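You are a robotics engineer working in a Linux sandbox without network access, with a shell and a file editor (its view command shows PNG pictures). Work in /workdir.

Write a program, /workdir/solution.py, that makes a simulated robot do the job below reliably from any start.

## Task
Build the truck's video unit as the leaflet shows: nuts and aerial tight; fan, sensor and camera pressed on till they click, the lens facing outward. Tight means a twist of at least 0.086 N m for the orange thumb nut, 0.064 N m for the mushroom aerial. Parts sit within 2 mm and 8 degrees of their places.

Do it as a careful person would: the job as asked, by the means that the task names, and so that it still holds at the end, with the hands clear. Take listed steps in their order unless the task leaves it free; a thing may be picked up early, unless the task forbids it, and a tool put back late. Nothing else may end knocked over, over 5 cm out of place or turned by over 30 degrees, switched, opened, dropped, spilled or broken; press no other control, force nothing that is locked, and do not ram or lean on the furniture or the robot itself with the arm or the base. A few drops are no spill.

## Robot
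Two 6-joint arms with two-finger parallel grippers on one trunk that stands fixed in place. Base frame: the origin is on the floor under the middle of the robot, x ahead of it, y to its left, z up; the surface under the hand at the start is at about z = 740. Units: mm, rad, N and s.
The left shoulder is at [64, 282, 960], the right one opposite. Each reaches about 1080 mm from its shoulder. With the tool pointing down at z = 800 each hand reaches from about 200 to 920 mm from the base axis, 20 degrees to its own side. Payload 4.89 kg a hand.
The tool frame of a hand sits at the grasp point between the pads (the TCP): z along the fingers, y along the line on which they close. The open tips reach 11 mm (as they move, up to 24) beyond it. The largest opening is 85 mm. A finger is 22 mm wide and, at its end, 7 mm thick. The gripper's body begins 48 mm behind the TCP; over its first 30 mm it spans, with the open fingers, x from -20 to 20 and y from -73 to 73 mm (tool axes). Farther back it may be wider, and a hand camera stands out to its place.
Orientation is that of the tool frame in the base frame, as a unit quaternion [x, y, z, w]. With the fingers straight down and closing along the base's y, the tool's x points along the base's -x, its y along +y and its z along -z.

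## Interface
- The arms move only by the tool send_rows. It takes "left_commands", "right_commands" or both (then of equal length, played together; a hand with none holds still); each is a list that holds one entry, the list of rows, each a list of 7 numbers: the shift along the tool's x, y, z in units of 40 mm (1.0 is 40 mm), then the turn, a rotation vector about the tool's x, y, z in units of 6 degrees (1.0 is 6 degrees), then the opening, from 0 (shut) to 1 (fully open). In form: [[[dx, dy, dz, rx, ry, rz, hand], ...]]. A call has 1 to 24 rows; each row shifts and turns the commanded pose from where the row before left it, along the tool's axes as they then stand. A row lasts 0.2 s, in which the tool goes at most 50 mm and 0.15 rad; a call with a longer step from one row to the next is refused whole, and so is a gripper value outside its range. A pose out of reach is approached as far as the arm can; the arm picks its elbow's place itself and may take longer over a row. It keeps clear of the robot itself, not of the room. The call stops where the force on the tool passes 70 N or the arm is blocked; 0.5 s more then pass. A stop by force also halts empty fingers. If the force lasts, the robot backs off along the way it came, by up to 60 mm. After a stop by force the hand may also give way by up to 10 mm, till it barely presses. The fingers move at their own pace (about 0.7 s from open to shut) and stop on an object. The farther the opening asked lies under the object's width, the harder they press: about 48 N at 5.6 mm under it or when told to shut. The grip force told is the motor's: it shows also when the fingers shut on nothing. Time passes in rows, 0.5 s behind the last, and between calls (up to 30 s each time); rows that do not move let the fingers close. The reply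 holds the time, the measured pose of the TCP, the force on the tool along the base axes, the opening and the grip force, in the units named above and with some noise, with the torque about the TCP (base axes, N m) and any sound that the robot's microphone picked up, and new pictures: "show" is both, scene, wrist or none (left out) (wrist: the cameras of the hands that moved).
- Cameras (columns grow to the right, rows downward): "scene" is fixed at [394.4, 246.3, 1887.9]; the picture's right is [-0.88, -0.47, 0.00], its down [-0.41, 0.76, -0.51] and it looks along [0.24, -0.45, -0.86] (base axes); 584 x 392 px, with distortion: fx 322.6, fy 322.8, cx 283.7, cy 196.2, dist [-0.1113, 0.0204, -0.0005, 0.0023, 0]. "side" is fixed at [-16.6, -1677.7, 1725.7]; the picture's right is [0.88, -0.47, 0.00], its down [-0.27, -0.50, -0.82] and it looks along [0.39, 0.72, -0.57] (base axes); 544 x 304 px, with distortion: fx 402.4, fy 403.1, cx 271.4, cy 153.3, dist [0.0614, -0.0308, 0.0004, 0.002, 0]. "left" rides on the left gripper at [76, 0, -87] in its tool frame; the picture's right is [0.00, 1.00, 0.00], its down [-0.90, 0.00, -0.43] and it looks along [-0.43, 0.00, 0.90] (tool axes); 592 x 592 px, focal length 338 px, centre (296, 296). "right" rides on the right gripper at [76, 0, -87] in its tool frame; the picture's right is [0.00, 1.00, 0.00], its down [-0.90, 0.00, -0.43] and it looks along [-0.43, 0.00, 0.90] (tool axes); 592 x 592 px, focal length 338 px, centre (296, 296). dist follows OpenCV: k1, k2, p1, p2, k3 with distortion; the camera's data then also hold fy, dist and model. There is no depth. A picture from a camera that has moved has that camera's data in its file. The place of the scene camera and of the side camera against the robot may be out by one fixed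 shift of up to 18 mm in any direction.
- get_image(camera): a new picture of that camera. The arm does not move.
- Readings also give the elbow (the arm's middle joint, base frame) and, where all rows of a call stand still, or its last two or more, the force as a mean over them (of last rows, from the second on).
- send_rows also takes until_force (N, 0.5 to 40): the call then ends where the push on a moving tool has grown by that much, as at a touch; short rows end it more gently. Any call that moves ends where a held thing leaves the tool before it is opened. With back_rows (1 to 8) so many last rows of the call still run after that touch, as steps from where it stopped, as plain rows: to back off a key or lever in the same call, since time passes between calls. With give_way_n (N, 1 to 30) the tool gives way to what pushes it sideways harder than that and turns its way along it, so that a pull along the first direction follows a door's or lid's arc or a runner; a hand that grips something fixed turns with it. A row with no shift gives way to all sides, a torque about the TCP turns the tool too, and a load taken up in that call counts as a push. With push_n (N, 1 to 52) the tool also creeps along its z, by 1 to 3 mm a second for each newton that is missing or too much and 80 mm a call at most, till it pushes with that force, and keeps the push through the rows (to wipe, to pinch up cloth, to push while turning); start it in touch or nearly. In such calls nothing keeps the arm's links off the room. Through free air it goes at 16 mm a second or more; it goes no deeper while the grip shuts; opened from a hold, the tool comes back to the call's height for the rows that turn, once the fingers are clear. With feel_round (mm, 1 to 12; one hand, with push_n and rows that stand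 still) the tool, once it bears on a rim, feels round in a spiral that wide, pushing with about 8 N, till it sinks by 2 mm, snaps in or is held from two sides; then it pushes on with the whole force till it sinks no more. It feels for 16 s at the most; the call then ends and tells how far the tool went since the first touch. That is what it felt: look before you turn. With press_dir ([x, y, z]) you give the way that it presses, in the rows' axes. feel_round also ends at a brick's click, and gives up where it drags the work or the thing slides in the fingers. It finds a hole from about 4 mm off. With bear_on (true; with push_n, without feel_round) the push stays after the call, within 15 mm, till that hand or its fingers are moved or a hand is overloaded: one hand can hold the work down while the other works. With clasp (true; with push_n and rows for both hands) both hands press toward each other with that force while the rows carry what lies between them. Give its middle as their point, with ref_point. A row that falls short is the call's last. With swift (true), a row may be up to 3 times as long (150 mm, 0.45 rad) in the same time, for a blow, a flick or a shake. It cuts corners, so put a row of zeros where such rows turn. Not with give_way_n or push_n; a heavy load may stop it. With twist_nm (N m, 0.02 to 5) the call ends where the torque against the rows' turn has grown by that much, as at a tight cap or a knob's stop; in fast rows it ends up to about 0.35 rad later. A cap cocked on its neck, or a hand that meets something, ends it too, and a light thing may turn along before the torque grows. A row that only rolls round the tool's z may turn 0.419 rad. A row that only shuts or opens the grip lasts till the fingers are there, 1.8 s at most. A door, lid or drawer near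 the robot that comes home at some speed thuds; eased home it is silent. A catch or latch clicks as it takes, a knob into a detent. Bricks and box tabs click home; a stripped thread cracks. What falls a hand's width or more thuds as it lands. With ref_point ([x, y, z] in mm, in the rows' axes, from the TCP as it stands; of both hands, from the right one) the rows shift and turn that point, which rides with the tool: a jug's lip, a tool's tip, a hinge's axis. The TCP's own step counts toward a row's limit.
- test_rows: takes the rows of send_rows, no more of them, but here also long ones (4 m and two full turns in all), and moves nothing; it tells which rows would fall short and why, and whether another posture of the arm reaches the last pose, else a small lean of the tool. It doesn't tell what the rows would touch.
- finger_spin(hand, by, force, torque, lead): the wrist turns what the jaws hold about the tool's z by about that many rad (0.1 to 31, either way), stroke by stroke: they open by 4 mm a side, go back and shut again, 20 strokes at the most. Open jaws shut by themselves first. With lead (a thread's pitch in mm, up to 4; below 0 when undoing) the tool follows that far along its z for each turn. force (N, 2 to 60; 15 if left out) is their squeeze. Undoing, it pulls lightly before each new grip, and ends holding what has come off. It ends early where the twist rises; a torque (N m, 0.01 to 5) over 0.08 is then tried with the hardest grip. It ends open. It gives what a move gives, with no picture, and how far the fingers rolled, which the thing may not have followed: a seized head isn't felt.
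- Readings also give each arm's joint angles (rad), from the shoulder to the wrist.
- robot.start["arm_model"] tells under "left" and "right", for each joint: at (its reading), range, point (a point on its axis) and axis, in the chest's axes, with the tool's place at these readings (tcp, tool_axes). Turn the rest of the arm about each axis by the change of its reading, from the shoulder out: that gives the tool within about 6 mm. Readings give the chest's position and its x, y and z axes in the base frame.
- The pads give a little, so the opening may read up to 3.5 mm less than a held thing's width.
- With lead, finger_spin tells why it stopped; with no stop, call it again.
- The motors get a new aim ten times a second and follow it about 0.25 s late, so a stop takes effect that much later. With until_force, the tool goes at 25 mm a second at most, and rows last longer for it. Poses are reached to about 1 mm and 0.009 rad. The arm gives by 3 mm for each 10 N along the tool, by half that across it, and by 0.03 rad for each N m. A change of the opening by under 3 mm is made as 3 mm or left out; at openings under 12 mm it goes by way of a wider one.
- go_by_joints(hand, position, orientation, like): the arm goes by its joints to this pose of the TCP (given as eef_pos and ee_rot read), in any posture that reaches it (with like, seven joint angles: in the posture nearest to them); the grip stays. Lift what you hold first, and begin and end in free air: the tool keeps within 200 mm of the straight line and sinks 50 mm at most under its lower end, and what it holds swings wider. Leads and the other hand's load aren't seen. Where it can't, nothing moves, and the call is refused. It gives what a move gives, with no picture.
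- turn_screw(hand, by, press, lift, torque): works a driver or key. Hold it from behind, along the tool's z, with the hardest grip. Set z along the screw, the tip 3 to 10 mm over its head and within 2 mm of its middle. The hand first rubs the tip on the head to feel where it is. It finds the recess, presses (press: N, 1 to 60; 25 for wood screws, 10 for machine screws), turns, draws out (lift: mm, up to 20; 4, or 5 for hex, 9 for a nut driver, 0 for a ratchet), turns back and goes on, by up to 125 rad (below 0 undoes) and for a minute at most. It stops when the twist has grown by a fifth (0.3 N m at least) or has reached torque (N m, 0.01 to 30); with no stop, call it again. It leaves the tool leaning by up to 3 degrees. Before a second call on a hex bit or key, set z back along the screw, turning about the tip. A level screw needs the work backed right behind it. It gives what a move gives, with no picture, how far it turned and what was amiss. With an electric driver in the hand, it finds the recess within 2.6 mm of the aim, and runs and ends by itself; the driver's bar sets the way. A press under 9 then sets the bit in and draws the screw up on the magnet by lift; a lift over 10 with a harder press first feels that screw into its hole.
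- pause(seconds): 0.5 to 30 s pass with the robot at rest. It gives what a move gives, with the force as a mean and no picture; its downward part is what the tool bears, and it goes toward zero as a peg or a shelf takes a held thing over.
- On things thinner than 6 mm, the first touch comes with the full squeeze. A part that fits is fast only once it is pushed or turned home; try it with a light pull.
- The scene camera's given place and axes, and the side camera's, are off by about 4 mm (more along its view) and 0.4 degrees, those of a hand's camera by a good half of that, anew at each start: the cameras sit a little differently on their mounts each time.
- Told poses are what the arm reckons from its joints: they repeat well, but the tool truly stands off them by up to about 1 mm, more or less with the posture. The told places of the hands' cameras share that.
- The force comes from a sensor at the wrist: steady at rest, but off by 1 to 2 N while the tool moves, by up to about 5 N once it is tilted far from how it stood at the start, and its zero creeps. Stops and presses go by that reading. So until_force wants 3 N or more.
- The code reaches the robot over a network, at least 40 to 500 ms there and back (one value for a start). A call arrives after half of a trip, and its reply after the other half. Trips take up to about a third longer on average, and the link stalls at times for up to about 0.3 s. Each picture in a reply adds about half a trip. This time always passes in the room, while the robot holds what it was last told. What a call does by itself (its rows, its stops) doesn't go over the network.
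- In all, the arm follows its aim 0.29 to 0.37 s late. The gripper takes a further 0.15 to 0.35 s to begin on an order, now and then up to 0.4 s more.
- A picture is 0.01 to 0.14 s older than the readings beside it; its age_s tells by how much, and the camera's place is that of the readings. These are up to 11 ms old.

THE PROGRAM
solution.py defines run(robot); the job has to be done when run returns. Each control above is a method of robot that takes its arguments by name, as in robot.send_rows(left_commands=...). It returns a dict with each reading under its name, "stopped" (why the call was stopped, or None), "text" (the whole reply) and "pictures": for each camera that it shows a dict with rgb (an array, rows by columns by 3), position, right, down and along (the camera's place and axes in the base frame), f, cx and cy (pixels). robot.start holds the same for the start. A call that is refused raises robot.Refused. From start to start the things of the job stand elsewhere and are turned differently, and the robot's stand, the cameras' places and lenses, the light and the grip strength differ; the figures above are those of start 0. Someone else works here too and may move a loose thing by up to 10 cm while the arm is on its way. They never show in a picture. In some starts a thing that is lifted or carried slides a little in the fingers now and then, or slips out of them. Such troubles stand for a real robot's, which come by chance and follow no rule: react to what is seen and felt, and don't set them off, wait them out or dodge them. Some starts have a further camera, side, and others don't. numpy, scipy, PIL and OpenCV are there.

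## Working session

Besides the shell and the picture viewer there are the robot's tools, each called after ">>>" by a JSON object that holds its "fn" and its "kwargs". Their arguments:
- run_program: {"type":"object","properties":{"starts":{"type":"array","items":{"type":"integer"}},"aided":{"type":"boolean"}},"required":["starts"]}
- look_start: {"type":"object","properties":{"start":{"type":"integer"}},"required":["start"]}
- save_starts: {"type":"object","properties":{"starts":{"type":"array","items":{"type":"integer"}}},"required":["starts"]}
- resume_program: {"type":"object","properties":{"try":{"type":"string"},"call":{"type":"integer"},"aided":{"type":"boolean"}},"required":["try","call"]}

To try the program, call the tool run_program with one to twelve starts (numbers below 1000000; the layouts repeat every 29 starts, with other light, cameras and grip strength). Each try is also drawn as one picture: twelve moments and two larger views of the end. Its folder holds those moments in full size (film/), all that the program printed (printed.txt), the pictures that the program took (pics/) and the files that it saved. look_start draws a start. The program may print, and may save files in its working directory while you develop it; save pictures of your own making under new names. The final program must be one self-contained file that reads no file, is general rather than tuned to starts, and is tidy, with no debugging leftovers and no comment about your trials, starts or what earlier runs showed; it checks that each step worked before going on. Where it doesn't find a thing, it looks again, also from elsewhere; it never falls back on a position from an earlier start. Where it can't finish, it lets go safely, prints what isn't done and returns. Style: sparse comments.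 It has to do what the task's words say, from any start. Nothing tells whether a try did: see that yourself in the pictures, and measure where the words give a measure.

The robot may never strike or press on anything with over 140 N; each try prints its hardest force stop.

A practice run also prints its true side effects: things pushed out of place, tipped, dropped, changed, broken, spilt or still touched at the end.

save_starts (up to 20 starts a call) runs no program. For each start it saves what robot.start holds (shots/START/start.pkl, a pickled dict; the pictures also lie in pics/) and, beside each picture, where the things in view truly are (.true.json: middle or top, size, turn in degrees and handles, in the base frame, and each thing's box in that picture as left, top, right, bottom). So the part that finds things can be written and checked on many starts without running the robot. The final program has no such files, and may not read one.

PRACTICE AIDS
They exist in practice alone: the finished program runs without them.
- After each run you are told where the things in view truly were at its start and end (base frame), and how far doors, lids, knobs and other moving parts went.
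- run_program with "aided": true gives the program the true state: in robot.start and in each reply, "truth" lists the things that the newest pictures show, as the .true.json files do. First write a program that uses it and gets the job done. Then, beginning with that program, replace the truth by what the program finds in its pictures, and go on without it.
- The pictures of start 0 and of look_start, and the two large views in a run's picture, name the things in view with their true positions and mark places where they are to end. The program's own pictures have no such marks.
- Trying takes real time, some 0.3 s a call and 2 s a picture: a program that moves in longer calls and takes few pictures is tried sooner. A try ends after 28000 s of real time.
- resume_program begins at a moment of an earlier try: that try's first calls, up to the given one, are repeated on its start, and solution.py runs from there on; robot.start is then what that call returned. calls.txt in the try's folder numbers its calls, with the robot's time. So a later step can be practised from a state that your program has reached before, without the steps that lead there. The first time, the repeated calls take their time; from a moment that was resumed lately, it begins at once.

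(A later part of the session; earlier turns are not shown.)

```bash
cd /workdir; cat p3_job.py
```

```text
# ---------------------------------------------------------------- the job

# where a part goes on the mount, and the heights of its underside: when home, when it first bears, surely on its pins, and on top of them
Step = namedtuple('Step', 'kind x y seat bears inside entry')
STEPS = ([Step('grommet', x, y, 0, 0, h - 3, h) for x, y, h in PINS[:4]] + [Step('green board', 0, 0, 10, 10, 30, 40)]
         + [Step('standoff', x, y, 12, 12, h - 3, h) for x, y, h in PINS[:4]] + [Step('purple board', 0, 0, 26, 26, 30, 40)]
         + [Step('nut', x, y, 28, 31, 36, 40) for x, y, _ in PINS[:2]]
         + [Step('fan', 0, 0, 38.5, 40.3, 43, 46), Step('camera', -58, 0, 0, 1.3, 5, 8), Step('sensor', 58, -17, 0, 2, 5, 7.5),
            Step('aerial', *JACK, 4, 7, 11, 12)])
TIGHT = {'nut': .086, 'aerial': .064}
TIGHT_MARGIN = {'nut': 1.75, 'aerial': 1.5}
CLICKS = ('fan', 'camera', 'sensor')
TRIES = 9  # for each step
SLANT = 40  # the hand's lean when it takes a lying part that is to be stood up
SLANT_TIP = {'grommet': -1, 'standoff': 0, 'nut': 8, 'aerial': 51}  # where along that part the finger tips go
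SPIN_TIP = {'nut': 43, 'aerial': 58}  # the finger tips' height over the plate when they turn a part


class Job:
    def __init__(self, robot):
        self.robot = robot
        self.arms = {side: Arm(robot, side) for side in ('left', 'right')}
        self.arm = self.mount = self.board = self.clutter = self.held = self.grasp = self.lost_at = self.cramped_at = self.way_out = None
        self.plate_z, self.loose, self.placed, self.failed = {}, [], [], []
        self.searches = self.retries = 0
        self.chance = np.random.default_rng(0)

    # ---- moving about

    def park(self, arm):
        arm.move(Pose(arm.aim.R, np.r_[arm.aim.t[:2], max(arm.aim.t[2], 900)]))
        arm.move(Pose(DOWN, [430, 430 * arm.sign, 1050]))

    def use(self, side):
        arm = self.arms[side]
        if arm is not self.arm:
            self.park(self.arms['left' if side == 'right' else 'right'])
            self.arm = arm
            if side in self.plate_z:
                self.mount.t[2] = self.plate_z[side]
        return arm

    def aloft(self, tool):
        """The pose, raised until hand and load pass over the whole unit."""
        points = np.vstack([hand_points(0, 85)] + (self.held.hulls() if self.held else []))
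        ceiling = self.mount.t[2] + max([56] + [p.highest() + 9 for p in self.placed])
        return tool.shifted(EZ * max(ceiling - tool(points)[:, 2].min(), 0))

    def travel(self, target, opening=None):
        """Up, across, and to a halt at or above the target."""
        arm, start, end = self.arm, self.aloft(self.arm.aim), self.aloft(target)
        hand = np.vstack([hand_points(w, w) for w in np.linspace(arm.grip, opening or arm.grip, 3)])
        lift = max(self.clutter.lift(start(hand) * (1 - s) + end(hand) * s) for s in np.linspace(0, 1, 16))
        if start.t[2] + lift > arm.aim.t[2] + 3:
            arm.move(start.shifted(EZ * lift), pace=25)
        arm.move(end.shifted(EZ * lift), opening)

    def back_out(self):
        pose, self.way_out = self.way_out, None
        if pose:
            self.arm.move(pose, pace=20)

    def look_from(self, tool):
        self.travel(self.arm.within_reach(self.aloft(tool)), None if self.held else 85)
        return self.arm.look()

    def facing(self, tool, point, slope):
        """The pose, aloft and shifted so that the camera sees the point at that slope to the fingers' direction."""
        tool = self.aloft(tool)
        sight = tool.R @ [-slope, 0, 1]
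        return tool.shifted(point - tool(LENS) - sight * (point[2] - tool(LENS)[2]) / sight[2])

    def whim(self):
        """A little chance in the choices, so that a failed one isn't simply repeated."""
        return 2 * self.retries * self.chance.random()

    # ---- what is known of the place

    def mounted(self):
        return [self.mount(h) for h in FITTINGS + [h for p in self.placed for h in p.hulls()]]

    def things(self, without=None):
        fixed = [self.board(h) for h in FIXTURE] + [self.mount(slab(*PLATE[:2], 4, -5, 0))] + self.mounted()
        return fixed + [h for p in self.loose if p is not without for h in p.hulls()]

    def room(self, without=None):
        return Room(self.mount, self.things(without), self.clutter)

    def on_plate(self, spot, margin=0):
        return (abs(self.mount.inv()(spot)[:2]) < PLATE[:2] / 2 + margin).all()

    def on_board(self, spot):
        return (abs(self.board.inv()(spot)[:2]) < BOARD[:2] / 2).all()

    def in_bounds(self, spot):
        x, y, _ = spot - self.mount.t
        return -320 < x < 250 and abs(y) < 400

    def credible(self, part, views):
        """Among the leaflet's prints and the other things round the board, only what two views agree on counts."""
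        x, y, _ = part.middle - self.mount.t
        return (x < 170 and abs(y) < 290) or sum(colour_match(part.kind, part.pose, [v]) > .3 for v in views) > 1

    def kinds_left(self):
        return [kind for kind in CLUES if any(step.kind == kind for step in STEPS[len(self.placed):])]

    def note(self, parts, views):
        self.board, noted = fit_board(self.mount, views), []
        for part in [p for p in parts if self.credible(p, views)]:
            near = best_views(views, part.middle) or views
            level = self.mount.t[2] - PLATE[2] * (not self.on_plate(part.middle)) - BOARD[2] * (not self.on_board(part.middle))
            part = lay_flat(part, near, level)
            if 'board' in part.kind:
                square_up(part, near)
            noted.append(part)
        kept = [p for p in self.loose if p.kind in self.kinds_left()
                and not any(p.overlaps(q) or p.kind == q.kind and np.linalg.norm(p.middle - q.middle) < 20 for q in noted)]
        noted = [p for p in noted if not any(p.overlaps(q) and q.score > .8 * p.score for q in kept)]
        self.loose = noted + kept
        board, *known = self.things()
        for view in views:
            self.clutter.carve(view, board, known)
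        return noted

    # ---- looking

    def locate_mount(self):
        arm = self.use('right')
        for x, y in ((620, -20), (520, 60), (720, 60), (620, -200), (600, 200)):
            arm.move(arm.within_reach(Pose(DOWN, [x, y, 1060])), 85)
            self.mount = find_mount(arm.look())
            if self.mount:
                self.clutter = Clutter(self.mount.t)
                return
        raise Trouble('the mount was not found')

    def get_bearings(self, side):
        arm = self.use(side)
        views = []
        for R in (about(EZ, -75), about(EY, -22), np.eye(3), about(EX, -22 * arm.sign), about(EZ, 75)):
            R = R @ DOWN
            views.append(self.look_from(Pose(R, self.mount.t - R @ (LENS + 190 * unit(np.array([-.26, 0, .97]))))))
        learn_wood(arm.eye, self.mount, views)
        self.mount = calibrate(arm.eye, self.mount, views)
        self.plate_z[side] = self.mount.t[2]
        self.survey([(-60, 60 * arm.sign), (-60, 200 * arm.sign), (70, 200 * arm.sign), (70, 60 * arm.sign)], views[2:3])

    def survey(self, places, views=(), yaw=0):
        """Looks down from these places round the mount and notes the loose parts."""
        views = list(views) + [self.look_from(Pose(about(EZ, yaw) @ DOWN, self.mount.t + [x, y, 140])) for x, y in places]
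        self.note(find_parts(views, self.in_bounds, self.mounted(), self.kinds_left()), views)

    def close_views(self, spot):
        """Two views of a spot, from a side where the arm reaches and nothing stands in the way."""
        arm, options = self.arm, []
        over = np.r_[spot[:2], self.mount.t[2] + 95 + 25 * self.on_plate(spot, 20)]
        for rank, yaw in enumerate(np.array([0, 45, -45, 90, -90, 135]) * arm.sign):
            R = about(EZ, -yaw) @ DOWN
            poses = [Pose(R, over - R @ [x, y, 0]) for x, y in ((68, 0), (0, 30 * arm.sign))]
            back = max(past_leaflet(p(hand_points(85, 85)), self.mount) for p in poses)
            poses = [p.shifted(-EX * back) for p in poses]
            screened = self.clutter.lift(np.vstack([np.linspace(spot, p(LENS), 21)[3:] for p in poses]))
            options.append((rank + back / 12 + screened / 8 + 20 * any(arm.solve(p) is None for p in poses) + 2 * self.whim(), rank, poses))
        return [self.look_from(p) for p in min(options)[2]]

    def inspect(self, spot, kind):
        """Looks closely at a spot; returns the parts of that kind that are seen."""
        views = self.close_views(spot)
        found = find_parts(views, lambda s: self.in_bounds(s) and apart(s, spot) < 130, self.mounted(), self.kinds_left())
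        for part in [p for p in self.loose if apart(p.middle, spot) < 45]:
            self.loose.remove(part)
            again = fit_best(part.kind, [part.pose], views)
            if again.score > .28 and not any(again.overlaps(p) for p in found):
                found.append(again)
        if self.on_plate(spot, 0 if any(p.kind == kind for p in found) else 30):
            found = distinct(found + self.fallen_on_mount(views, kind, [p for p in found + self.loose if p.kind != kind]))
        return [p for p in self.note(found, views) if p.kind == kind]

    def fallen_on_mount(self, views, kind, others):
        alike = [p.within(self.mount) for p in self.placed if CLUES[p.kind][0] == CLUES[kind][0]]
        known = [self.mount(FITTINGS[-1])] + [h for p in alike + others for h in p.hulls()]
        found = find_parts(views, lambda s: self.on_plate(s, 30), known, [kind], self.mount.t[2] + np.array([0, 12, 26, 38]))
        return [p for p in found if p.score > .25 and all(apart(p.middle, self.mount([x, y, 0])) > 4 for x, y in STUDS)]

    def missing(self, kind):
        return sum(p.kind == kind for p in self.loose + self.placed) < sum(step.kind == kind for step in STEPS)

    def search(self, kind):
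        """Looks where a part was last lost, or else over all the work, from new places each time."""
        if self.lost_at is not None:
            spot, self.lost_at = self.lost_at, None
            x, y, _ = spot - self.mount.t
            self.survey([(min(x + dx, 130), y + dy) for dx, dy in ((-10, -45), (70, 45))])
            if self.on_plate(spot, 70) and self.missing(kind):
                self.inspect(self.mount.t, kind)
            return
        self.searches += 1
        shift, yaw = [(0, 0), (-45, 30), (25, -30), (-100, 0)][self.searches // 2 % 4]
        arm = self.use(self.arm.side if self.searches % 2 else 'left' if self.arm.side == 'right' else 'right')
        self.survey([(x + shift, y * arm.sign) for x, y in ((-70, 20), (-70, 170), (-70, 300), (60, 300), (60, 170), (60, 20))], yaw=yaw)
        if self.missing(kind):
            self.inspect(self.mount([40 * (-1) ** self.searches, 0, 0]), kind)

    def locate(self, kind):
        """A loose part of that kind, just seen from close by."""
        def bother(part):
            far_side = (part.middle[1] > 0) != (self.arm.side == 'left')
            doubt = 10 * max(.35 - part.score, 0) + (not part.flat) + max(part.middle[0] - self.mount.t[0] - 150, 0) / 5
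            return far_side + doubt + 3 * len(self.shunned(part)) + 2 * (angle(part.axis, EZ) > 20)

        for attempt in range(8):
            known = [p for p in self.loose if p.kind == kind]
            doubtful = attempt < 2 and all(len(self.shunned(p)) > 2 for p in known)
            if not known or doubtful or self.lost_at is not None:
                self.search(kind)
                continue
            part = min(known, key=bother)
            if seen := self.look_again(part):
                return seen
            self.lost_at = part.middle
            self.retries += 1
        raise Trouble(f'no {kind} was found')

    def look_again(self, part):
        """The part as it shows from close by, to the arm that is to take it, or None if it is gone."""
        if abs(part.middle[1]) > 60 and apart(part.middle, self.arm.pivots[0]) > 780:
            self.use('left' if part.middle[1] > 0 else 'right')
        elif len(self.shunned(part)) == 2 and abs(part.middle[1]) < 150:
            self.use('left' if self.arm.side == 'right' else 'right')
        seen = [p for p in self.inspect(part.middle, part.kind) if apart(p.middle, part.middle) < 35]
        return min(seen, key=lambda p: apart(p.middle, part.middle), default=None)

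    def shunned(self, part):
        return [grasp for spot, grasp in self.failed if np.linalg.norm(spot - part.middle) < 12]

    def check_hold(self, view):
        """Measures how the part sits in the hand, and takes it out of the view."""
        tool = view.tool
        held = self.held.within(tool)
        sink = 3 if 'board' in held.kind else .3
        turns = (0, -8, 8) if held.kind in DISCS else ()

        def trial(slid, turned, freedom, merit):
            start = held.pose.turned(about(tool.R[:, 1], turned), held.pose(self.grasp.grip.contact.mean(0))).shifted(tool.R[:, 0] * slid)
            part = fit(held.kind, start, [view], (3, .7, sink), (.01, freedom, 1), tool.R, (7, 5, 3, 2, 2))
            return part.score * merit, part

        _, best = max([trial(0, 0, .01, 1)] + [trial(slid, 0, .01, .85) for slid in (-3.5, 3.5)]
                      + [trial(0, turned, 5, .85) for turned in turns], key=lambda t: t[0])
        if best.score > .12:
            self.held = best.within(tool.inv())
        view.hidden = view.hidden | view.cover(self.held.within(tool).hulls(), 6)

    def check_mount(self, view, added=()):
        """Measures where the mount stands now; tells whether the view showed it well."""
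        seen = max((fit('plate', self.mount, [view], (4, 4, .05), (.01, .01, 3), spans=spans, riders=[*self.placed, *added])
                    for spans in ((5, 3, 2, 2), (12, 8, 5, 3, 2, 2), (24, 16, 10, 6, 3, 2))), key=lambda p: p.score)
        if seen.score > .13:
            self.mount = seen.pose
        return seen.score > .13

    def find_mount_again(self):
        arm = self.arm
        arm.move(self.aloft(arm.aim))
        arm.move(arm.within_reach(Pose(DOWN, self.mount.t + [20, 0, 230])))
        view = arm.look()
        seen = find_mount(view)
        if seen:
            turn = (heading(seen.R[:, 0]) - heading(self.mount.R[:, 0]) + 90) % 180 - 90
            self.mount = Pose(about(EZ, turn) @ self.mount.R, np.r_[seen.t[:2], self.mount.t[2]])
        if not self.check_mount(view):
            raise Trouble('the mount is not where it was')

    # ---- taking and setting down

    def take(self, part):
        arm, room = self.arm, self.room()
        grasp = plan_grasp(arm, part, self.room(without=part), self.shunned(part))
        self.failed.append((part.middle, grasp))
        if grasp is None:
            self.cramped_at = part.middle
            raise Trouble(f'there is no way to take the {part.kind}')
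        hand = grasp.pose(hand_points(grasp.grip.width, grasp.grip.width + SPARE))
        drop = 5 + max(-room.gap(hand, 4), part.highest() - hand[:, 2].min())
< truncated lines 287-343 >
..., yaw) @ attitude, spot))
                    lowest = min(part.lowest(), (part.pose * holds[0].inv())(hand)[:, 2].min())
                    part.pose.t += np.r_[(spot - part.pose(grip.contact.mean(0)))[:2], level - lowest]
                    tools = [part.pose * h.inv() for h in holds]
                    body = np.vstack(part.hulls())
                    points = np.vstack([t(hand) for t in tools] + [body])
                    over = room.over(points, 9)
                    open_board = points[:, 2] - over < level + .5
                    if (open_board | (over > 8)).all() and abs(room.over(body, 1) - body[:, 2] + level).max() < .5 and room.risk(points) < .5:
                        places.append((angle(tools[0].R[:, 0], arm.pose.R[:, 0]), yaw, part.pose, tools))
                for _, _, pose, tools in sorted(places):
                    if all(arm.solve(t) is not None and arm.solve(self.aloft(t)) is not None for t in tools):
                        return pose
        raise Trouble('there is no free place on the board')

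    def set_down(self, place):
        """Lowers the held part till it touches the board, opens, and returns the part as it then rests."""
        arm = self.arm
        self.check_hold(self.look_from(place * self.held.pose.inv()))
        arm.move((place * self.held.pose.inv()).shifted(EZ * 12), pace=25)
        if not arm.lower(20, until=3):
            raise Trouble('the board was not felt')
        part = self.held.within(arm.pose)
        part.pose.t[2] = place.t[2]
        part.score = 1
        self.let_go()
        self.loose.append(part)
        return part

    def put_aside(self):
        """Sets the held part down on the board, turned as near to the way that it is wanted as may be."""
        held, kind = self.held, self.held.kind
        askew, tilt = angle(held.axis, -EZ), angle(self.arm.pose.R @ held.axis, EZ)
        if kind not in ROUND or kind in SPACERS and askew < 35 and tilt < 50:
            lean, holds = 90 * (askew > 100), [held.pose]
        else:
            lean, holds = resting_tilt(kind), [held.pose, Pose(about(EZ, 180), np.zeros(3)) * held.pose]
        try:
            place = self.free_place(self.level_attitude(lean), holds)
        except Trouble:
            place = self.free_place(DOWN @ held.pose.R, [held.pose])
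        self.set_down(place)

    def shift(self, part):
        if part := self.look_again(part):
            self.take(part)
            self.put_aside()

    def could_roll_off(self, part):
        body, way = part.hulls()[0].mean(0), 12 * unit(np.cross(part.axis, EZ))
        on_board = [self.on_board(body + s * way) for s in (-1, 0, 1)]
        return part.kind in ROUND and abs(part.axis[2]) < .2 and on_board[1] and not all(on_board)

    def tidy(self):
        """Moves the parts that a nudge would roll off the board, and one that has been in the hand's way."""
        spot, self.cramped_at = self.cramped_at, None
        if spot is not None:
            others = [(min(apart(h.mean(0), spot) for h in p.hulls()), i) for i, p in enumerate(self.loose) if apart(p.middle, spot) > 4]
            if others and min(others)[0] < 65:
                self.shift(self.loose[min(others)[1]])
        for part in [p for p in self.loose if self.could_roll_off(p) and not self.shunned(p)]:
            self.shift(part)

    def slant(self):
        """Lays the part down and takes it again with the hand leaning toward its top, so that it can be stood up."""
        arm, held, grip = self.arm, self.held, self.grasp.grip
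        axis, up = about(EY, SLANT) @ EX, about(EY, SLANT) @ -EZ
        rise = 11 * np.sin(np.radians(SLANT)) + 1.2 - grip.width / 2
        hold = Pose(swing(held.axis, axis) @ held.pose.R, EZ * tip_z(grip.width) - axis * SLANT_TIP[held.kind] - up * rise)
        part = self.set_down(self.free_place(self.level_attitude(resting_tilt(held.kind)), [held.pose, hold]))
        part.pose = part.pose.turned(swing(part.axis, unit(part.axis * [1, 1, 0]) + EZ * .06 * (held.kind == 'aerial')), part.middle)
        part.pose.t[2] += self.mount.t[2] - PLATE[2] - part.lowest()
        tool = part.pose * hold.inv()
        arm.rise(3)
        arm.settle(tool.shifted(EZ * 3), EZ * 24, within=.7)
        self.close_on(part, self.grasp._replace(pose=tool), -3 * EZ)

    def fetch(self, kind):
        """Ends with a part of that kind in the hand, held so that it can go onto its pin."""
        for _ in range(4):
            part = self.locate(kind)
            self.take(part)
            held, grip, tilt = self.held, self.grasp.grip, angle(part.axis, EZ)
            if kind in SPACERS and (held.axis[0] < 0 if abs(tilt - 90) < 40 else tilt > 90):
                held.pose = held.pose * Pose(DOWN, EZ * HEIGHT[kind])
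            tips = held.pose.inv()(hand_points(grip.width, grip.width)[:28])[:, 2].min()
            if kind in ROUND and grip.floor and abs(tilt - 90) < 40:
                if held.axis[0] > 0 and (part.flat or kind != 'nut'):
                    return self.slant()
            elif kind != 'nut' and grip.floor and angle(held.axis, -EZ) < 20 and -1.5 < tips - grip.floor < 3:
                return None
            self.put_aside()
        raise Trouble(f'the {kind} could not be taken the right way up')

    # ---- fitting

    def sighting(self, seat):
        """From where the camera sees the unit with the hand turned as it will be at that seat."""
        tool = self.mount * seat * self.held.pose.inv()
        return self.facing(tool, self.mount([0, 0, 10]), .22 + .0036 * angle(tool.R[:, 2], -EZ))

    def seat_for(self, step):
        """The held part's pose on the mount (in the mount's frame), and how far short of it the fingers must stop."""
        arm, room, width = self.arm, self.room(), self.grasp.grip.width
        hand, options = hand_points(width, width + SPARE), []
        for yaw in [0] if step.kind == 'camera' else [0, 180] if 'board' in step.kind else range(0, 360, 10):
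            seat = Pose(about(EZ, yaw), [step.x, step.y, step.bears])
            tool = self.mount * seat * self.held.pose.inv()
            short = max(.8 - room.gap(tool(hand)), 0)
            points = tool(hand) + EZ * short
            cost = (.6 * short - .3 * min(room.gap(points, 4), 0) + room.risk(points) + 3 * max(-tool.R[0, 2], 0) + self.whim()
                    + .006 * angle(tool.R[:, 0], arm.pose.R[:, 0]) + .01 * np.linalg.norm(self.sighting(seat).t - arm.pose.t)
                    + 30 * ('board' in step.kind and yaw > 0))
            if short < (step.entry - step.bears - 7 if step.kind in SPACERS else 1.5):
                options.append((cost, yaw, seat, short, tool))
        for _, _, seat, short, tool in sorted(options):
            if all(arm.solve(pose) is not None for pose in (tool, self.aloft(tool), self.sighting(seat))):
                return seat, short
        self.cramped_at = self.mount([step.x, step.y, 0])
        self.put_aside()
        raise Trouble(f'the {step.kind} does not reach its place as it is held')

    def height(self):
        """The height of the held part's underside over the plate."""
        return self.arm.pose(self.held.pose.t)[2] - self.mount.t[2]

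    def caught(self, unloaded):
        """Tries the held part with a light pull: one that has caught on its pin lifts the loose mount, and is set back."""
        arm = self.arm
        arm.move(arm.pose.shifted(EZ * 3.5), pace=2)
        heavy = arm.upward_force() < unloaded - .7
        if heavy:
            arm.lower(5, until=5, pace=2)
        return heavy

    def thread_on(self, step):
        """Brings the held part down its pin till it bears; returns its pose on the mount."""
        arm = self.arm
        for _ in range(3):
            seat, short = self.seat_for(step)
            view = self.look_from(self.sighting(seat))
            self.check_hold(view)
            if not self.check_mount(view):
                self.find_mount_again()
            hover = (self.mount * seat * self.held.pose.inv()).shifted(EZ * (step.entry - step.bears + 8))
            self.travel(hover)
            arm.settle(hover, self.held.pose.t)
            goal, unloaded = step.bears + short, arm.upward_force()
            if not arm.lower(12, until=8, pace=2) and arm.force[2] < unloaded + 3:
                arm.lower(self.height() - goal + (1.5 if short < .5 else 0), until=8, pace=4 if step.kind in SPACERS else 3)
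            if self.height() > goal + 2.5:
                arm.push(12, rows=5 + int(self.height() - goal) // 4)
            early = self.height() - step.entry
            if self.height() > step.inside and early < 3:
                arm.push(8, rows=2, feel_round=4)
            if self.height() < step.inside or self.caught(unloaded):
                return seat
            if early > 1.2:  # it hangs lower in the fingers than was thought: shift it along the line of sight
                sight = self.held.middle - LENS
                self.held.pose = self.held.pose.shifted(sight * min(early, 8) / -(arm.pose.R @ sight)[2])
            self.retries += 1
        self.put_aside()
        raise Trouble(f'the {step.kind} did not go onto its pin')

    def confirm(self, step, seat):
        """Looks whether the part that was let go sits on its pin."""
        arm, place = self.arm, self.mount(seat.t)
        yaws = sorted(range(-90, 91, 45), key=lambda a: angle(about(EZ, a) @ -EX, arm.pose.R[:, 0]))
        for yaw in yaws[:3]:
            view = self.look_from(self.facing(Pose(about(EZ, yaw) @ DOWN, place + EZ * 70), place, .4))
            if not self.check_mount(view, [Part(step.kind, seat)]):
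                self.find_mount_again()
            lifts = range(0, int(step.entry - step.bears) - 4, 4) if step.kind in SPACERS else [0]
            if any(self.sits(step.kind, self.mount * seat.shifted(EZ * up), view) for up in lifts):
                self.placed.append(Part(step.kind, seat))
                return
        self.lost_at = place
        raise Trouble(f'the {step.kind} does not sit on its pin')

    def sits(self, kind, pose, view):
        seen = fit(kind, pose, [view], (1, 1, 2), (3, 3, 3), spans=(4, 3, 2))
        top, least = (ring(19, 2), .3) if 'board' in kind else (ring(.37 * GRIPS[kind][0].width, HEIGHT[kind] - 1), .55)
        shown = view.share('white' if kind == 'camera' else CLUES[kind][0], seen.pose(top), glare=240) > least
        return shown and seen.score > {'standoff': 0, 'nut': .1}.get(kind, .18) and np.linalg.norm(seen.pose.t - pose.t) < 3.5

    def come_down_on(self, step, tips, opening, roll=0):
        """Takes the empty hand to above a mounted part, with its wrist near that roll; returns the pose with the tips at that height."""
        arm = self.arm
        poses = [Pose(about(EZ, yaw) @ DOWN, self.mount([step.x, step.y, tips + tip_z(opening)])) for yaw in range(0, 360, 15)]
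        rolls = [(abs(arm.spin * q[5] - roll), i) for i, p in enumerate(poses) if (q := arm.solve(p)) is not None]
        if not rolls:
            raise Trouble(f'the {step.kind} is out of reach')
        self.travel(poses[min(rolls)[1]], opening)
        return poses[min(rolls)[1]]

    def tighten(self, step):
        arm, width = self.arm, GRIPS[step.kind][0].width
        tool = self.come_down_on(step, SPIN_TIP[step.kind], width + SPARE, roll=-2)
        drop = step.bears + HEIGHT[step.kind] + 4 - SPIN_TIP[step.kind]
        arm.settle(tool.shifted(EZ * drop), EZ * 24)
        if arm.lower(drop, until=5):
            raise Trouble(f'the fingers met something over the {step.kind}')
        arm.jaws(0)
        if abs(arm.opening - width) > 3:
            raise Trouble(f'the fingers did not get the {step.kind}')
        arm.push(5, rows=12, roll=.3, twist_nm=TIGHT[step.kind])
        arm.jaws(width + SPARE)
        stops = 0
        for _ in range(7):
            arm.settle(Pose(arm.pose.R, tool.t), EZ * 24)
            reply = arm.twirl(3 if stops else 18, TIGHT_MARGIN[step.kind] * TIGHT[step.kind])
            if 'nothing' in reply['text']:
                break
            stops = stops + 1 if 'rose to the torque' in reply['text'] else 0
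            if stops == 2:
                return
        raise Trouble(f'the {step.kind} did not come tight')

    def clicked(self):
        return any(arm.snaps for arm in self.arms.values())

    def press(self, step):
        """Presses on the part with the shut fingers till it clicks."""
        arm = self.arm
        arm.settle(self.come_down_on(step, step.bears + HEIGHT[step.kind] + 5, 0, arm.spin * arm.joints[5]), EZ * 24)
        arm.lower(9, until=5)
        for force in (30, 52, 52):
            arm.push(force, rows=8)
            if self.clicked():
                return
        raise Trouble(f'the {step.kind} did not click')

    def install(self, index):
        step = STEPS[index]
        if len(self.placed) > index:
            seat = self.placed.pop().pose
        else:
            if self.held and not (self.held.kind == step.kind and self.grasp.grip.floor):
                self.put_aside()
            if not self.held:
                self.tidy()
                self.fetch(step.kind)
            seat = self.thread_on(step)
            if step.kind in CLICKS:
                self.arm.push(15)
            self.let_go()
        self.confirm(step, seat)
        if step.kind in TIGHT:
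            self.tighten(step)
        elif step.kind in CLICKS and not self.clicked():
            self.press(step)
        self.placed[-1].pose.t[2] = step.seat

    def recover(self):
        arm = self.arm
        self.retries += 1
        if not arm.holds:
            self.held, self.lost_at = None, arm.pose(EZ * 24) if self.lost_at is None else self.lost_at
            if arm.grip == 0:
                arm.jaws(arm.opening + SPARE)
        self.back_out()
        arm.move(self.aloft(arm.aim), pace=20)

    def persist(self, action, *details):
        for attempt in range(TRIES):
            try:
                if attempt and self.mount:
                    self.recover()
                return action(*details)
            except (Trouble, self.robot.Refused) as trouble:
                print(f'{trouble}{"; trying again" if attempt < TRIES - 1 else ""}')
        raise Trouble('no try is left')

    def build(self, index):
        self.retries = 0
        for arm in self.arms.values():
            arm.snaps = 0
        self.persist(self.install, index)

    def withdraw(self):
        if self.held:
            self.put_aside()
        self.park(self.arm)


def run(robot):
    job, done = Job(robot), 0
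    try:
        job.persist(job.locate_mount)
        for side in ('right', 'left'):
            job.persist(job.get_bearings, side)
        while done < len(STEPS):
            job.build(done)
            done += 1
    except Trouble:
        print('Not done:', ', '.join(step.kind for step in STEPS[done:]))
    try:
        job.persist(job.withdraw)
    except Trouble:
        print('The hands are not clear.')
```

```bash
cd /workdir; sed -n 283,348p p3_job.py
```

```text
            self.cramped_at = part.middle
            raise Trouble(f'there is no way to take the {part.kind}')
        hand = grasp.pose(hand_points(grasp.grip.width, grasp.grip.width + SPARE))
        drop = 5 + max(-room.gap(hand, 4), part.highest() - hand[:, 2].min())
        ready, high = (grasp.pose.shifted(way_up(grasp.pose) * up) for up in (drop, max(drop, OVER_CLUTTER)))
        self.travel(high if grasp.risk > .5 else ready, grasp.grip.width + SPARE)
        if grasp.risk > .5:
            self.way_out = high
            if arm.move(ready, pace=5, until=5):
                raise Trouble(f'the hand met something near the {part.kind}')
        arm.settle(ready, EZ * 24, within=.7)
        self.close_on(part, grasp, grasp.pose.t - ready.t)
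        self.failed.pop()
        self.back_out()

    def close_on(self, part, grasp, way):
        arm = self.arm
        if arm.move(arm.aim.shifted(way), pace=3, until=4):
            if arm.pose.t[2] > grasp.pose.t[2] + 2.5:
                raise Trouble(f'the fingers met something over the {part.kind}')
            arm.rise(.8)
        arm.jaws(0)
        least = grasp.grip.width if grasp.grip.floor else min(g.width for g in GRIPS[part.kind]) - 1
        if not least - 3.5 < arm.opening < grasp.grip.width + 1.5:
            raise Trouble(f'the fingers did not get the {part.kind}')
        # the pads square up a part that they meet crosswise
        across = min(((g.width, a) for g in [grasp.grip] + GRIPS[part.kind] for a in g.axes),
                     key=lambda fit: abs(fit[0] - arm.opening) + angle(fit[1], grasp.axis) / 15)[1]
        pose = arm.pose.inv() * part.pose
        middle, closing = pose(grasp.grip.contact.mean(0)), pose.R @ across
        self.held = Part(part.kind, pose.turned(swing(closing, EY * np.sign(closing[1])), middle).shifted(-EY * middle[1]))
        self.grasp, arm.holds, self.lost_at = grasp, min(arm.opening, least), None
        self.loose.remove(part)

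    def let_go(self):
        self.arm.jaws(self.grasp.grip.width + SPARE)
        self.held = None

    def level_attitude(self, lean):
        """The held part's rotation with its axis as nearly that far from upright as the hand can bring it."""
        axis = self.held.axis
        askew = angle(axis, -EZ)
        across = EY if abs(axis[1]) < .2 else unit(np.cross(axis, EZ))
        lean = np.clip(lean, askew - 52, askew + 55)
        up = min((about(across, a) @ axis for a in (lean, -lean)), key=lambda u: u[2] - .1 * u[0])
        return swing(DOWN @ up, EZ) @ DOWN @ self.held.pose.R

    def free_place(self, attitude, holds):
        """A pose on the open board for the held part in that attitude, with room for the hand in each of the holds."""
        arm, room, kind, grip = self.arm, self.room(), self.held.kind, self.grasp.grip
        level = room.table + BOARD[2]
        spots = self.mount(box(np.arange(-210, 211, 15), np.arange(-75, 76, 15), [-PLATE[2]]))
        wish = (self.mount.t + [0, 130 * arm.sign, 0] + arm.pose.t) / 2
        spots = spots[np.argsort(np.linalg.norm(spots - wish, axis=1) + [30 * self.whim() for _ in spots])]
        hand = hand_points(grip.width, grip.width + SPARE)
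        for radius in (grip.width / 2 + 28, grip.width / 2 + 14):
            disc = np.vstack([ring(r, 0, n=int(r)) for r in np.arange(4, radius, 5)])
            for spot in spots[(abs(room.over(spots[:, None] + disc, 4)) < .5).all(1)]:
                places = []
                for yaw in range(0, 360, 30):
                    part = Part(kind, Pose(about(EZ, yaw) @ attitude, spot))
                    lowest = min(part.lowest(), (part.pose * holds[0].inv())(hand)[:, 2].min())
                    part.pose.t += np.r_[(spot - part.pose(grip.contact.mean(0)))[:2], level - lowest]
                    tools = [part.pose * h.inv() for h in holds]
                    body = np.vstack(part.hulls())
                    points = np.vstack([t(hand) for t in tools] + [body])
```

```bash
cd /workdir; cat p2_arm.py
```

```text
# ---------------------------------------------------------------- the arms

PITCH = .5


class Trouble(Exception):
    """A step went wrong in a way that a fresh look may mend."""


class Arm:
    def __init__(self, robot, side):
        self.robot, self.side, self.sign, self.eye = robot, side, 1 if side == 'left' else -1, Eye()
        model = robot.start['arm_model'][side]
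        chest = Pose(np.transpose(robot.start['chest axes']), robot.start['chest position'])
        self.used = np.any(model['axis'], axis=1)
        self.zero, self.limits = np.array(model['at'])[self.used], np.array(model['range'])[self.used]
        self.pivots, self.axes = chest(model['point'])[self.used], (model['axis'] @ chest.R.T)[self.used]
        self.tool_at_zero = chest * Pose(nearest_rotation(np.transpose(model['tool_axes'])), model['tcp'])
        self.spin = np.sign(self.axes[5] @ self.tool_at_zero.R[:, 2])
        self.snaps = self.holds = 0
        self.read(robot.start)
        self.aim, self.grip = self.pose, min(self.opening, 85)

    def read(self, reply):
        def value(name):
            return np.array(reply[f'{self.side}_{name}'], float)

        self.pose = Pose(Rotation.from_quat(value('ee_rot')).as_matrix(), value('eef_pos'))
        self.opening, self.force, self.joints = float(value('opening')), value('contact_force'), value('joint angles')[self.used]
        self.snaps += any(line.startswith('heard') and 'snap' in line for line in reply['text'].splitlines())
        return reply

    def forward(self, joints):
        link, pivots, axes = Pose(np.eye(3), np.zeros(3)), [], []
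        for pivot, axis, turn in zip(self.pivots, self.axes, joints - self.zero):
            pivots.append(link(pivot))
            axes.append(link.R @ axis)
            R = rot(unit(axis) * turn)
            link = link * Pose(R, pivot - R @ pivot)
        return link * self.tool_at_zero, np.array(pivots), np.array(axes)

    def solve(self, pose):
        """Joint angles for the pose in the present posture, with some room to the limits and the table, or None."""
        joints = self.zero.copy()
        joints[5] += self.spin * np.radians(heading(self.tool_at_zero.R.T @ pose.R[:, 0]))
        stretched = 0
        for _ in range(25):
            tool, pivots, axes = self.forward(joints)
            error = np.r_[pose.t - tool.t, 300 * rotvec(pose.R @ tool.R.T)]
            if np.linalg.norm(error) < .5:
                joints[5] = (joints[5] + np.pi) % (2 * np.pi) - np.pi
                room = np.minimum(joints - self.limits[:, 0], self.limits[:, 1] - joints)
                return joints if room.min() > .12 and room[5] > .25 and pivots[:, 2].min() > TABLE_Z + 100 else None
            J = np.vstack([np.cross(axes, tool.t - pivots).T, 300 * axes.T])
            step = np.linalg.solve(J.T @ J + 20 * np.eye(6), J.T @ error)
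            joints += step * min(1, .5 / abs(step).max())
            stretched += joints[2] < .1
            joints[2] = max(joints[2], .1)
            if stretched > 2:
                return None

    def within_reach(self, pose):
        """The pose, drawn toward the shoulder as far as needed."""
        inward = unit((self.pivots[0] - pose.t) * [1, 1, 0])
        return next((p for p in (pose.shifted(inward * d) for d in range(0, 200, 8)) if self.solve(p) is not None), pose)

    def rows(self, target, pace):
        start = self.aim
        tilt = rotvec(swing(start.R[:, 2], target.R[:, 2]))
        roll = np.radians(heading(start.R.T @ rot(-tilt) @ target.R[:, 0]))
        if abs(roll) > .1 and (goal := self.solve(target)) is not None:
            roll += 2 * np.pi * np.round((self.spin * (goal[5] - self.joints[5]) - roll) / (2 * np.pi))
        way = target.t - start.t
        count = int(np.ceil(max(np.linalg.norm(way) / pace, (np.linalg.norm(tilt) + abs(roll)) / .145, 1)))
        turns = [rot(tilt * s) @ start.R @ rot(EZ * roll * s) for s in np.linspace(0, 1, count + 1)]
        return [np.r_[a.T @ way / count / 40, rotvec(a.T @ b) / np.radians(6), self.grip / 85].tolist() for a, b in zip(turns, turns[1:])]

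    def send(self, rows, **options):
        """Plays the rows and tells why they were stopped, if they were."""
        stopped = self.read(self.robot.send_rows(**{f'{self.side}_commands': [rows]}, **options))['stopped']
        if stopped:
            self.aim = self.pose
        if self.holds and (self.opening < self.holds - 4.5 or 'left the tool' in str(stopped)):
            self.holds, self.aim = 0, self.pose
            raise Trouble('the part slipped out of the fingers')
        return stopped

    def move(self, target, opening=None, pace=45, until=None):
        """Goes straight to the target; with until (N) it may end at a touch, and tells whether it did."""
        self.grip = self.grip if opening is None else min(opening, 85)
        for _ in range(2):
            rows = self.rows(target, pace)
            for i in range(0, len(rows), 24):
                if stopped := self.send(rows[i:i + 24], **({'until_force': until} if until else {})):
                    if until:
                        return True
                    raise Trouble(f'the {self.side} arm was stopped: {stopped}')
            self.aim = target
            short = np.linalg.norm(self.pose.t - target.t) + 100 * np.linalg.norm(rotvec(self.pose.R @ target.R.T))
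            if until or short < 5:
                return False
            if np.linalg.norm(self.force) > 12:
                break
            self.aim = self.pose
        raise Trouble(f'the {self.side} arm fell short')

    def lower(self, depth, until, pace=3):
        return self.move(self.aim.shifted(-EZ * depth), pace=pace, until=until)

    def rise(self, height):
        self.move(self.aim.shifted(EZ * height), pace=20)

    def settle(self, target, point=np.zeros(3), within=.5):
        """Goes to the target and trims until that point of the tool is in its place."""
        self.move(target)
        for _ in range(5):
            miss = target(point) - self.pose(point)
            if np.hypot(*miss[:2]) < within and abs(miss[2]) < 1.2:
                break
            self.send(self.rows(self.aim.shifted(.6 * miss), 45))
            self.aim = self.aim.shifted(.6 * miss)

    def push(self, force, rows=6, roll=0, **options):
        """Presses straight down, rolling by that much (rad) in each row."""
        row = [0, 0, 0, 0, 0, roll / np.radians(6), self.grip / 85]
        stopped = self.send([row] * rows, push_n=force, press_dir=(self.pose.R.T @ -EZ).tolist(), **options)
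        if not stopped:
            self.aim = self.pose.shifted(-EZ * .46 * np.clip(self.force[2], 0, force))  # the aim stays where the arm's give left it
        return stopped

    def jaws(self, opening):
        self.grip, self.holds = min(opening, 85), 0
        self.send([[0.] * 6 + [self.grip / 85]])

    def twirl(self, by, torque):
        reply = self.read(self.robot.finger_spin(hand=self.side, by=by, force=30, torque=torque, lead=PITCH))
        self.aim, self.grip = self.pose, self.opening
        return reply

    def upward_force(self):
        self.read(self.robot.pause(seconds=.5))
        return self.force[2]

    def look(self):
        self.read(self.robot.pause(seconds=.5))
        return View(self.robot.get_image(camera=self.side)['pictures'][self.side], self.eye, self.pose, self.opening)


# ---------------------------------------------------------------- room for the hand

def hand_points(shut, opened):
    """Points on the hand's outside while it closes from one opening to the other: FINGERS on the fingers, then the rest."""
    w, far, t, elbow = shut / 2 + .5, opened / 2, tip_z(shut), 62 + .13 * opened
    finger = np.vstack([box(np.linspace(-11, 11, 7), np.linspace(w, far + 7, 4), [t]),
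                        box((-11, 11), (w, far + 7), t - np.arange(4, 33, 4)), box((-8, 0, 8), [far + 12.5], t - np.arange(6, 33, 5))])
    link = [box((-17, 0, 17), [y], [z]) for y, z in np.linspace((far + 30, t - 40), (elbow, -57), 4)]
    rest = np.vstack([box((-15, 0, 15), far + np.array([2, 15]), [t - 40]), box((-19, 19), np.linspace(7, elbow - 8, 4), (-48, -62)),
                      box((-56, -42, 56, 70, 84), (7, 20), [-80]), box((-56, 94), (7, 20), (-92, -104, -116))] + link)
    mirror = [1, -1, 1]
    return np.vstack([finger, finger * mirror, rest, rest * mirror, ring(38, -80, n=12), ring(50, -170, n=8), ring(90, -250, n=8)])


FINGERS = 2 * (28 + 32 + 18)


def widened(heights, radius):
    return cv2.dilate(heights, cv2.getStructuringElement(cv2.MORPH_ELLIPSE, (2 * radius + 1,) * 2))


def read_grid(grid, origin, points):
    """The values at these points of a grid that spans a square metre."""
    cell = np.clip(np.round((points[..., :2] - origin) * len(grid) / 1000), 0, len(grid) - 1).astype(int)
    return grid[cell[..., 1], cell[..., 0]]


def past_leaflet(points, mount):
    """How far the points reach into the space where the leaflet may lean, behind the board."""
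    up = points[..., 2] - TABLE_Z
    return np.maximum((points[..., 0] - mount.t[0] - 160 - .45 * up) * (up > 35), 0).max(-1)


class Clutter:
    """How high unknown things may stand round the work, carved down by the pictures, on a 4 mm grid."""

    def __init__(self, centre):
        self.origin, self.heights = centre[:2] - 500, np.full((250, 250), 100, np.float32)

    def carve(self, view, board, known):
        wood, green, covered = view.mask('wood'), view.rgb[..., 1], view.cover(known, 4)
        lit = green > .6 * np.median(green[wood] if wood.any() else green)
        other = np.uint8(~(wood | view.mask('white') & lit) & (covered == 0))
        unseen = cv2.morphologyEx(other, cv2.MORPH_OPEN, np.ones((5, 5), np.uint8)) | view.hidden
        taken = np.zeros(self.heights.shape, np.uint8)
        for h in [board] + known:
            cv2.fillConvexPoly(taken, cv2.convexHull(np.int32((h[:, :2] - self.origin) * 2)), 1, shift=3)
        for up in range(0, 100, 8):
            rows, columns = np.nonzero(self.heights > up)
            pixels = view.project(np.c_[self.origin + 4 * np.c_[columns, rows], np.full(len(rows), TABLE_Z + 3 + up)])
            empty = view.sees(pixels, unseen) & (view.sees(pixels, covered) | (taken[rows, columns] > 0))
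            self.heights[rows[empty], columns[empty]] = up

    def lift(self, points):
        """How far the points must rise to clear it."""
        return max((TABLE_Z + read_grid(widened(self.heights, 2), self.origin, points) - points[:, 2]).max(), 0)


class Room:
    """Heights of the known things on a millimetre grid, with the clutter round them."""

    def __init__(self, mount, hulls, clutter):
        self.mount, self.origin, self.table = mount, clutter.origin, mount.t[2] - PLATE[2] - BOARD[2]
        heights = np.full((1000, 1000), self.table, np.float32)
        for h in sorted(hulls, key=lambda h: h[:, 2].max()):
            cv2.fillConvexPoly(heights, cv2.convexHull(np.int32((h[:, :2] - self.origin) * 8)), float(h[:, 2].max()), shift=3)
        self.heights = {reach: widened(heights, reach) for reach in (1, 2, 4, 9)}
        self.clutter = [widened(cv2.medianBlur(clutter.heights, 3), reach) for reach in (1, 4)]

    def over(self, points, reach):
        """How high the points are over the known things within that reach of them."""
        return points[..., 2] - read_grid(self.heights[reach], self.origin, points)

    def gap(self, hand, reach=1):
        return min(self.over(hand[:FINGERS], reach).min(), self.over(hand[FINGERS:], 9).min() - 2)

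    def risk(self, points):
        """How far the points stray into what no picture has shown empty, or toward the leaflet."""
        up = points[..., 2] - self.table
        inside, beside = (up < read_grid(grid, self.origin, points) for grid in self.clutter)
        doubt = (inside + .4 * beside * (up > 25)) * np.interp(up, (40, 50), (1, .4))
        return 3 * np.sqrt(doubt.sum(-1)) + past_leaflet(points, self.mount) / 4


# ---------------------------------------------------------------- grasps

# width between the pads, the closing axes, the points that the pads should cover, how low on the part the tips may go
# (None for a grip that only serves to move the part), and how unwelcome the grip is
Grip = namedtuple('Grip', 'width axes contact floor cost', defaults=[0])
Grasp = namedtuple('Grasp', 'pose grip axis cost risk')
AROUND = ring(1, 0, n=36)
SPARE = 7  # how much wider than a part the jaws open
OVER_CLUTTER = 90  # from how high the hand comes in along its fingers where unknown things stand near


def side_grip(width, low, high, floor):
    return Grip(width, AROUND, box([0], [0], np.linspace(low, high, 6)), floor, 0 if floor else 6)


def end_grip(length):
    return Grip(length, [EZ, -EZ], ring(3.5, length / 2, n=6), None, 6)


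def block_grips(width, high):
    return [Grip(width, [EY, -EY], box((-6, 6), [0], (6, high)), 4), Grip(width, [EX, -EX], box([0], (-6, 6), (6, high)), 4)]


GRIPS = {
    'grommet': [side_grip(11.5, 3, 9, 1.3), end_grip(10)],
    'standoff': [side_grip(10, 5, 13, 2.5), end_grip(14)],
    'nut': [side_grip(16, 5, 19, 12.5), end_grip(20)],
    'aerial': [side_grip(22, 52, 63, 49), side_grip(8, 22, 32, None)],
    'fan': [side_grip(32, 4, 10, 1.5)],
    'sensor': [side_grip(24, 3.5, 8, 1.3)],
    'camera': [Grip(24, [EY, -EY], box((-6, 6), [0], (12, 24)), 6), Grip(29.5, [EX, -EX], box([-4.75], (-4, 4), (14, 22)), None, 6)],
    'green board': block_grips(18, 11),
    'purple board': block_grips(24, 11),
}


def crosswise_grips(part):
    """Grips across a small part just as it lies, for where the fitting ones have no room."""
    if part.kind not in SPACERS + ('nut', 'camera'):
        return []
    middle, grips = EZ * HEIGHT[part.kind] / 2, []
    for axis in AROUND @ part.pose.R:
        along = (np.vstack(part.hulls()) - part.middle) @ part.pose.R @ axis
        grips.append(Grip(np.ptp(along), [axis], middle + axis * (along.max() + along.min()) / 2 + ring(3, 0, n=6) @ part.pose.R, None, 14))
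    return grips


def tool_axes(closing, pointing):
    pointing = unit(pointing - closing * (closing @ pointing))
    return np.c_[np.cross(closing, pointing), closing, pointing]


def way_up(tool):
    """The way back along the fingers, per millimetre of height."""
    return tool.R[:, 2] / tool.R[2, 2]


def hand_frames(part, grip):
    """Yields the closing axes and the hand's rotations for that grip, and whether the hand is to stand square on the part."""
    square = angle(part.axis, EZ) < 50 and grip.floor
    for axis in grip.axes:
        closing = part.pose.R @ axis
        if abs(closing[2]) <= .62:
            if square:
                yield axis, tool_axes(closing, -part.axis), square
            for lean in (0, 8, -8, 16, -16, 28, -28, 38, -38):
                yield axis, about(closing, lean) @ tool_axes(closing, -EZ), square


def awkwardness(part, R, aside):
    """What speaks against taking the part with the hand turned so and set aside by so much."""
    askew = angle(R[:, 2], -part.axis)
    cost = .12 * angle(R[:, 2], -EZ) + .015 * angle(R[:, 0], -EX) + .5 * abs(aside)
    if 'board' in part.kind or part.kind == 'camera':
        cost += 6 * (R[:, 0] @ part.pose.R[:, 1] > .7)  # the wrist would be at its stop over the mount
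    if angle(part.axis, EZ) < 50:
        cost += 7 * (askew > 1 or aside != 0)
    elif part.kind not in ROUND:
        cost += .5 * max(askew - 55, 0) + 20 * (askew > 100 and R[:, 2] @ part.pose.R[:, 0] < -.1)  # not lens down
    elif part.kind not in SPACERS:
        cost += 6 * (R[:, 0] @ part.axis < 0)
    return cost


def plan_grasp(arm, part, room, shun):
    """The best way for this arm to take the part, or None; shun holds the grasps that have failed."""
    best, bound = None, np.inf
    for grip in GRIPS[part.kind] + crosswise_grips(part):
        contact = part.pose(grip.contact)
        points, tip = hand_points(grip.width, grip.width + SPARE), tip_z(grip.width)
        for aside, (axis, R, square) in product((0, 5, -5, 8, -8, 11, -11), hand_frames(part, grip)):
            cost = grip.cost + awkwardness(part, R, aside)
            if cost >= bound:
                continue
            depth = (contact @ R[:, 2]).max() - contact.mean(0) @ R[:, 2] + min(.45 * grip.width + 2, 7)
            pose = Pose(R, contact.mean(0) + R @ [aside, 0, depth - tip])
            if square:
                pose = pose.shifted(R[:, 2] * min(part.pose.inv()(pose(points[:28]))[:, 2].min() - grip.floor, 0))
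            for _ in range(2):
                pose = pose.shifted(way_up(pose) * max(1.1 - room.gap(pose(points)), 0))
            local, hand = pose.inv()(contact), pose(points)
            cover = np.clip(np.minimum(tip - local[:, 2], 11.5 - abs(local[:, 0])) / 2.5, 0, 1).mean()
            cover = min(cover * (2.2 if part.kind == 'nut' and angle(part.axis, EZ) < 50 else 1), 1)
            if cover < .3 or min(room.gap(hand + way_up(pose) * up) for up in (0, 10, 22, 45)) < .5:
                continue
            risk = room.risk(hand)
            cost += 25 * (1 - cover) - .6 * min(room.gap(hand, 4), 0) + (1 + len(shun)) * (1.6 * risk - .5 * min(room.gap(hand, 2), 0))
            for failed in filter(None, shun):
                alike = np.linalg.norm(pose.t - failed.pose.t) < 3 and angle(R[:, 2], failed.pose.R[:, 2]) < 5
                cost += (R[:, 1] @ failed.pose.R[:, 1]) ** 4 * (4 + 10 * alike)
            ups = (0, OVER_CLUTTER if risk > .5 else 25)
            if cost < bound and all(arm.solve(pose.shifted(way_up(pose) * up)) is not None for up in ups):
                best, bound = Grasp(pose, grip, axis, cost, risk), cost
    return best
```

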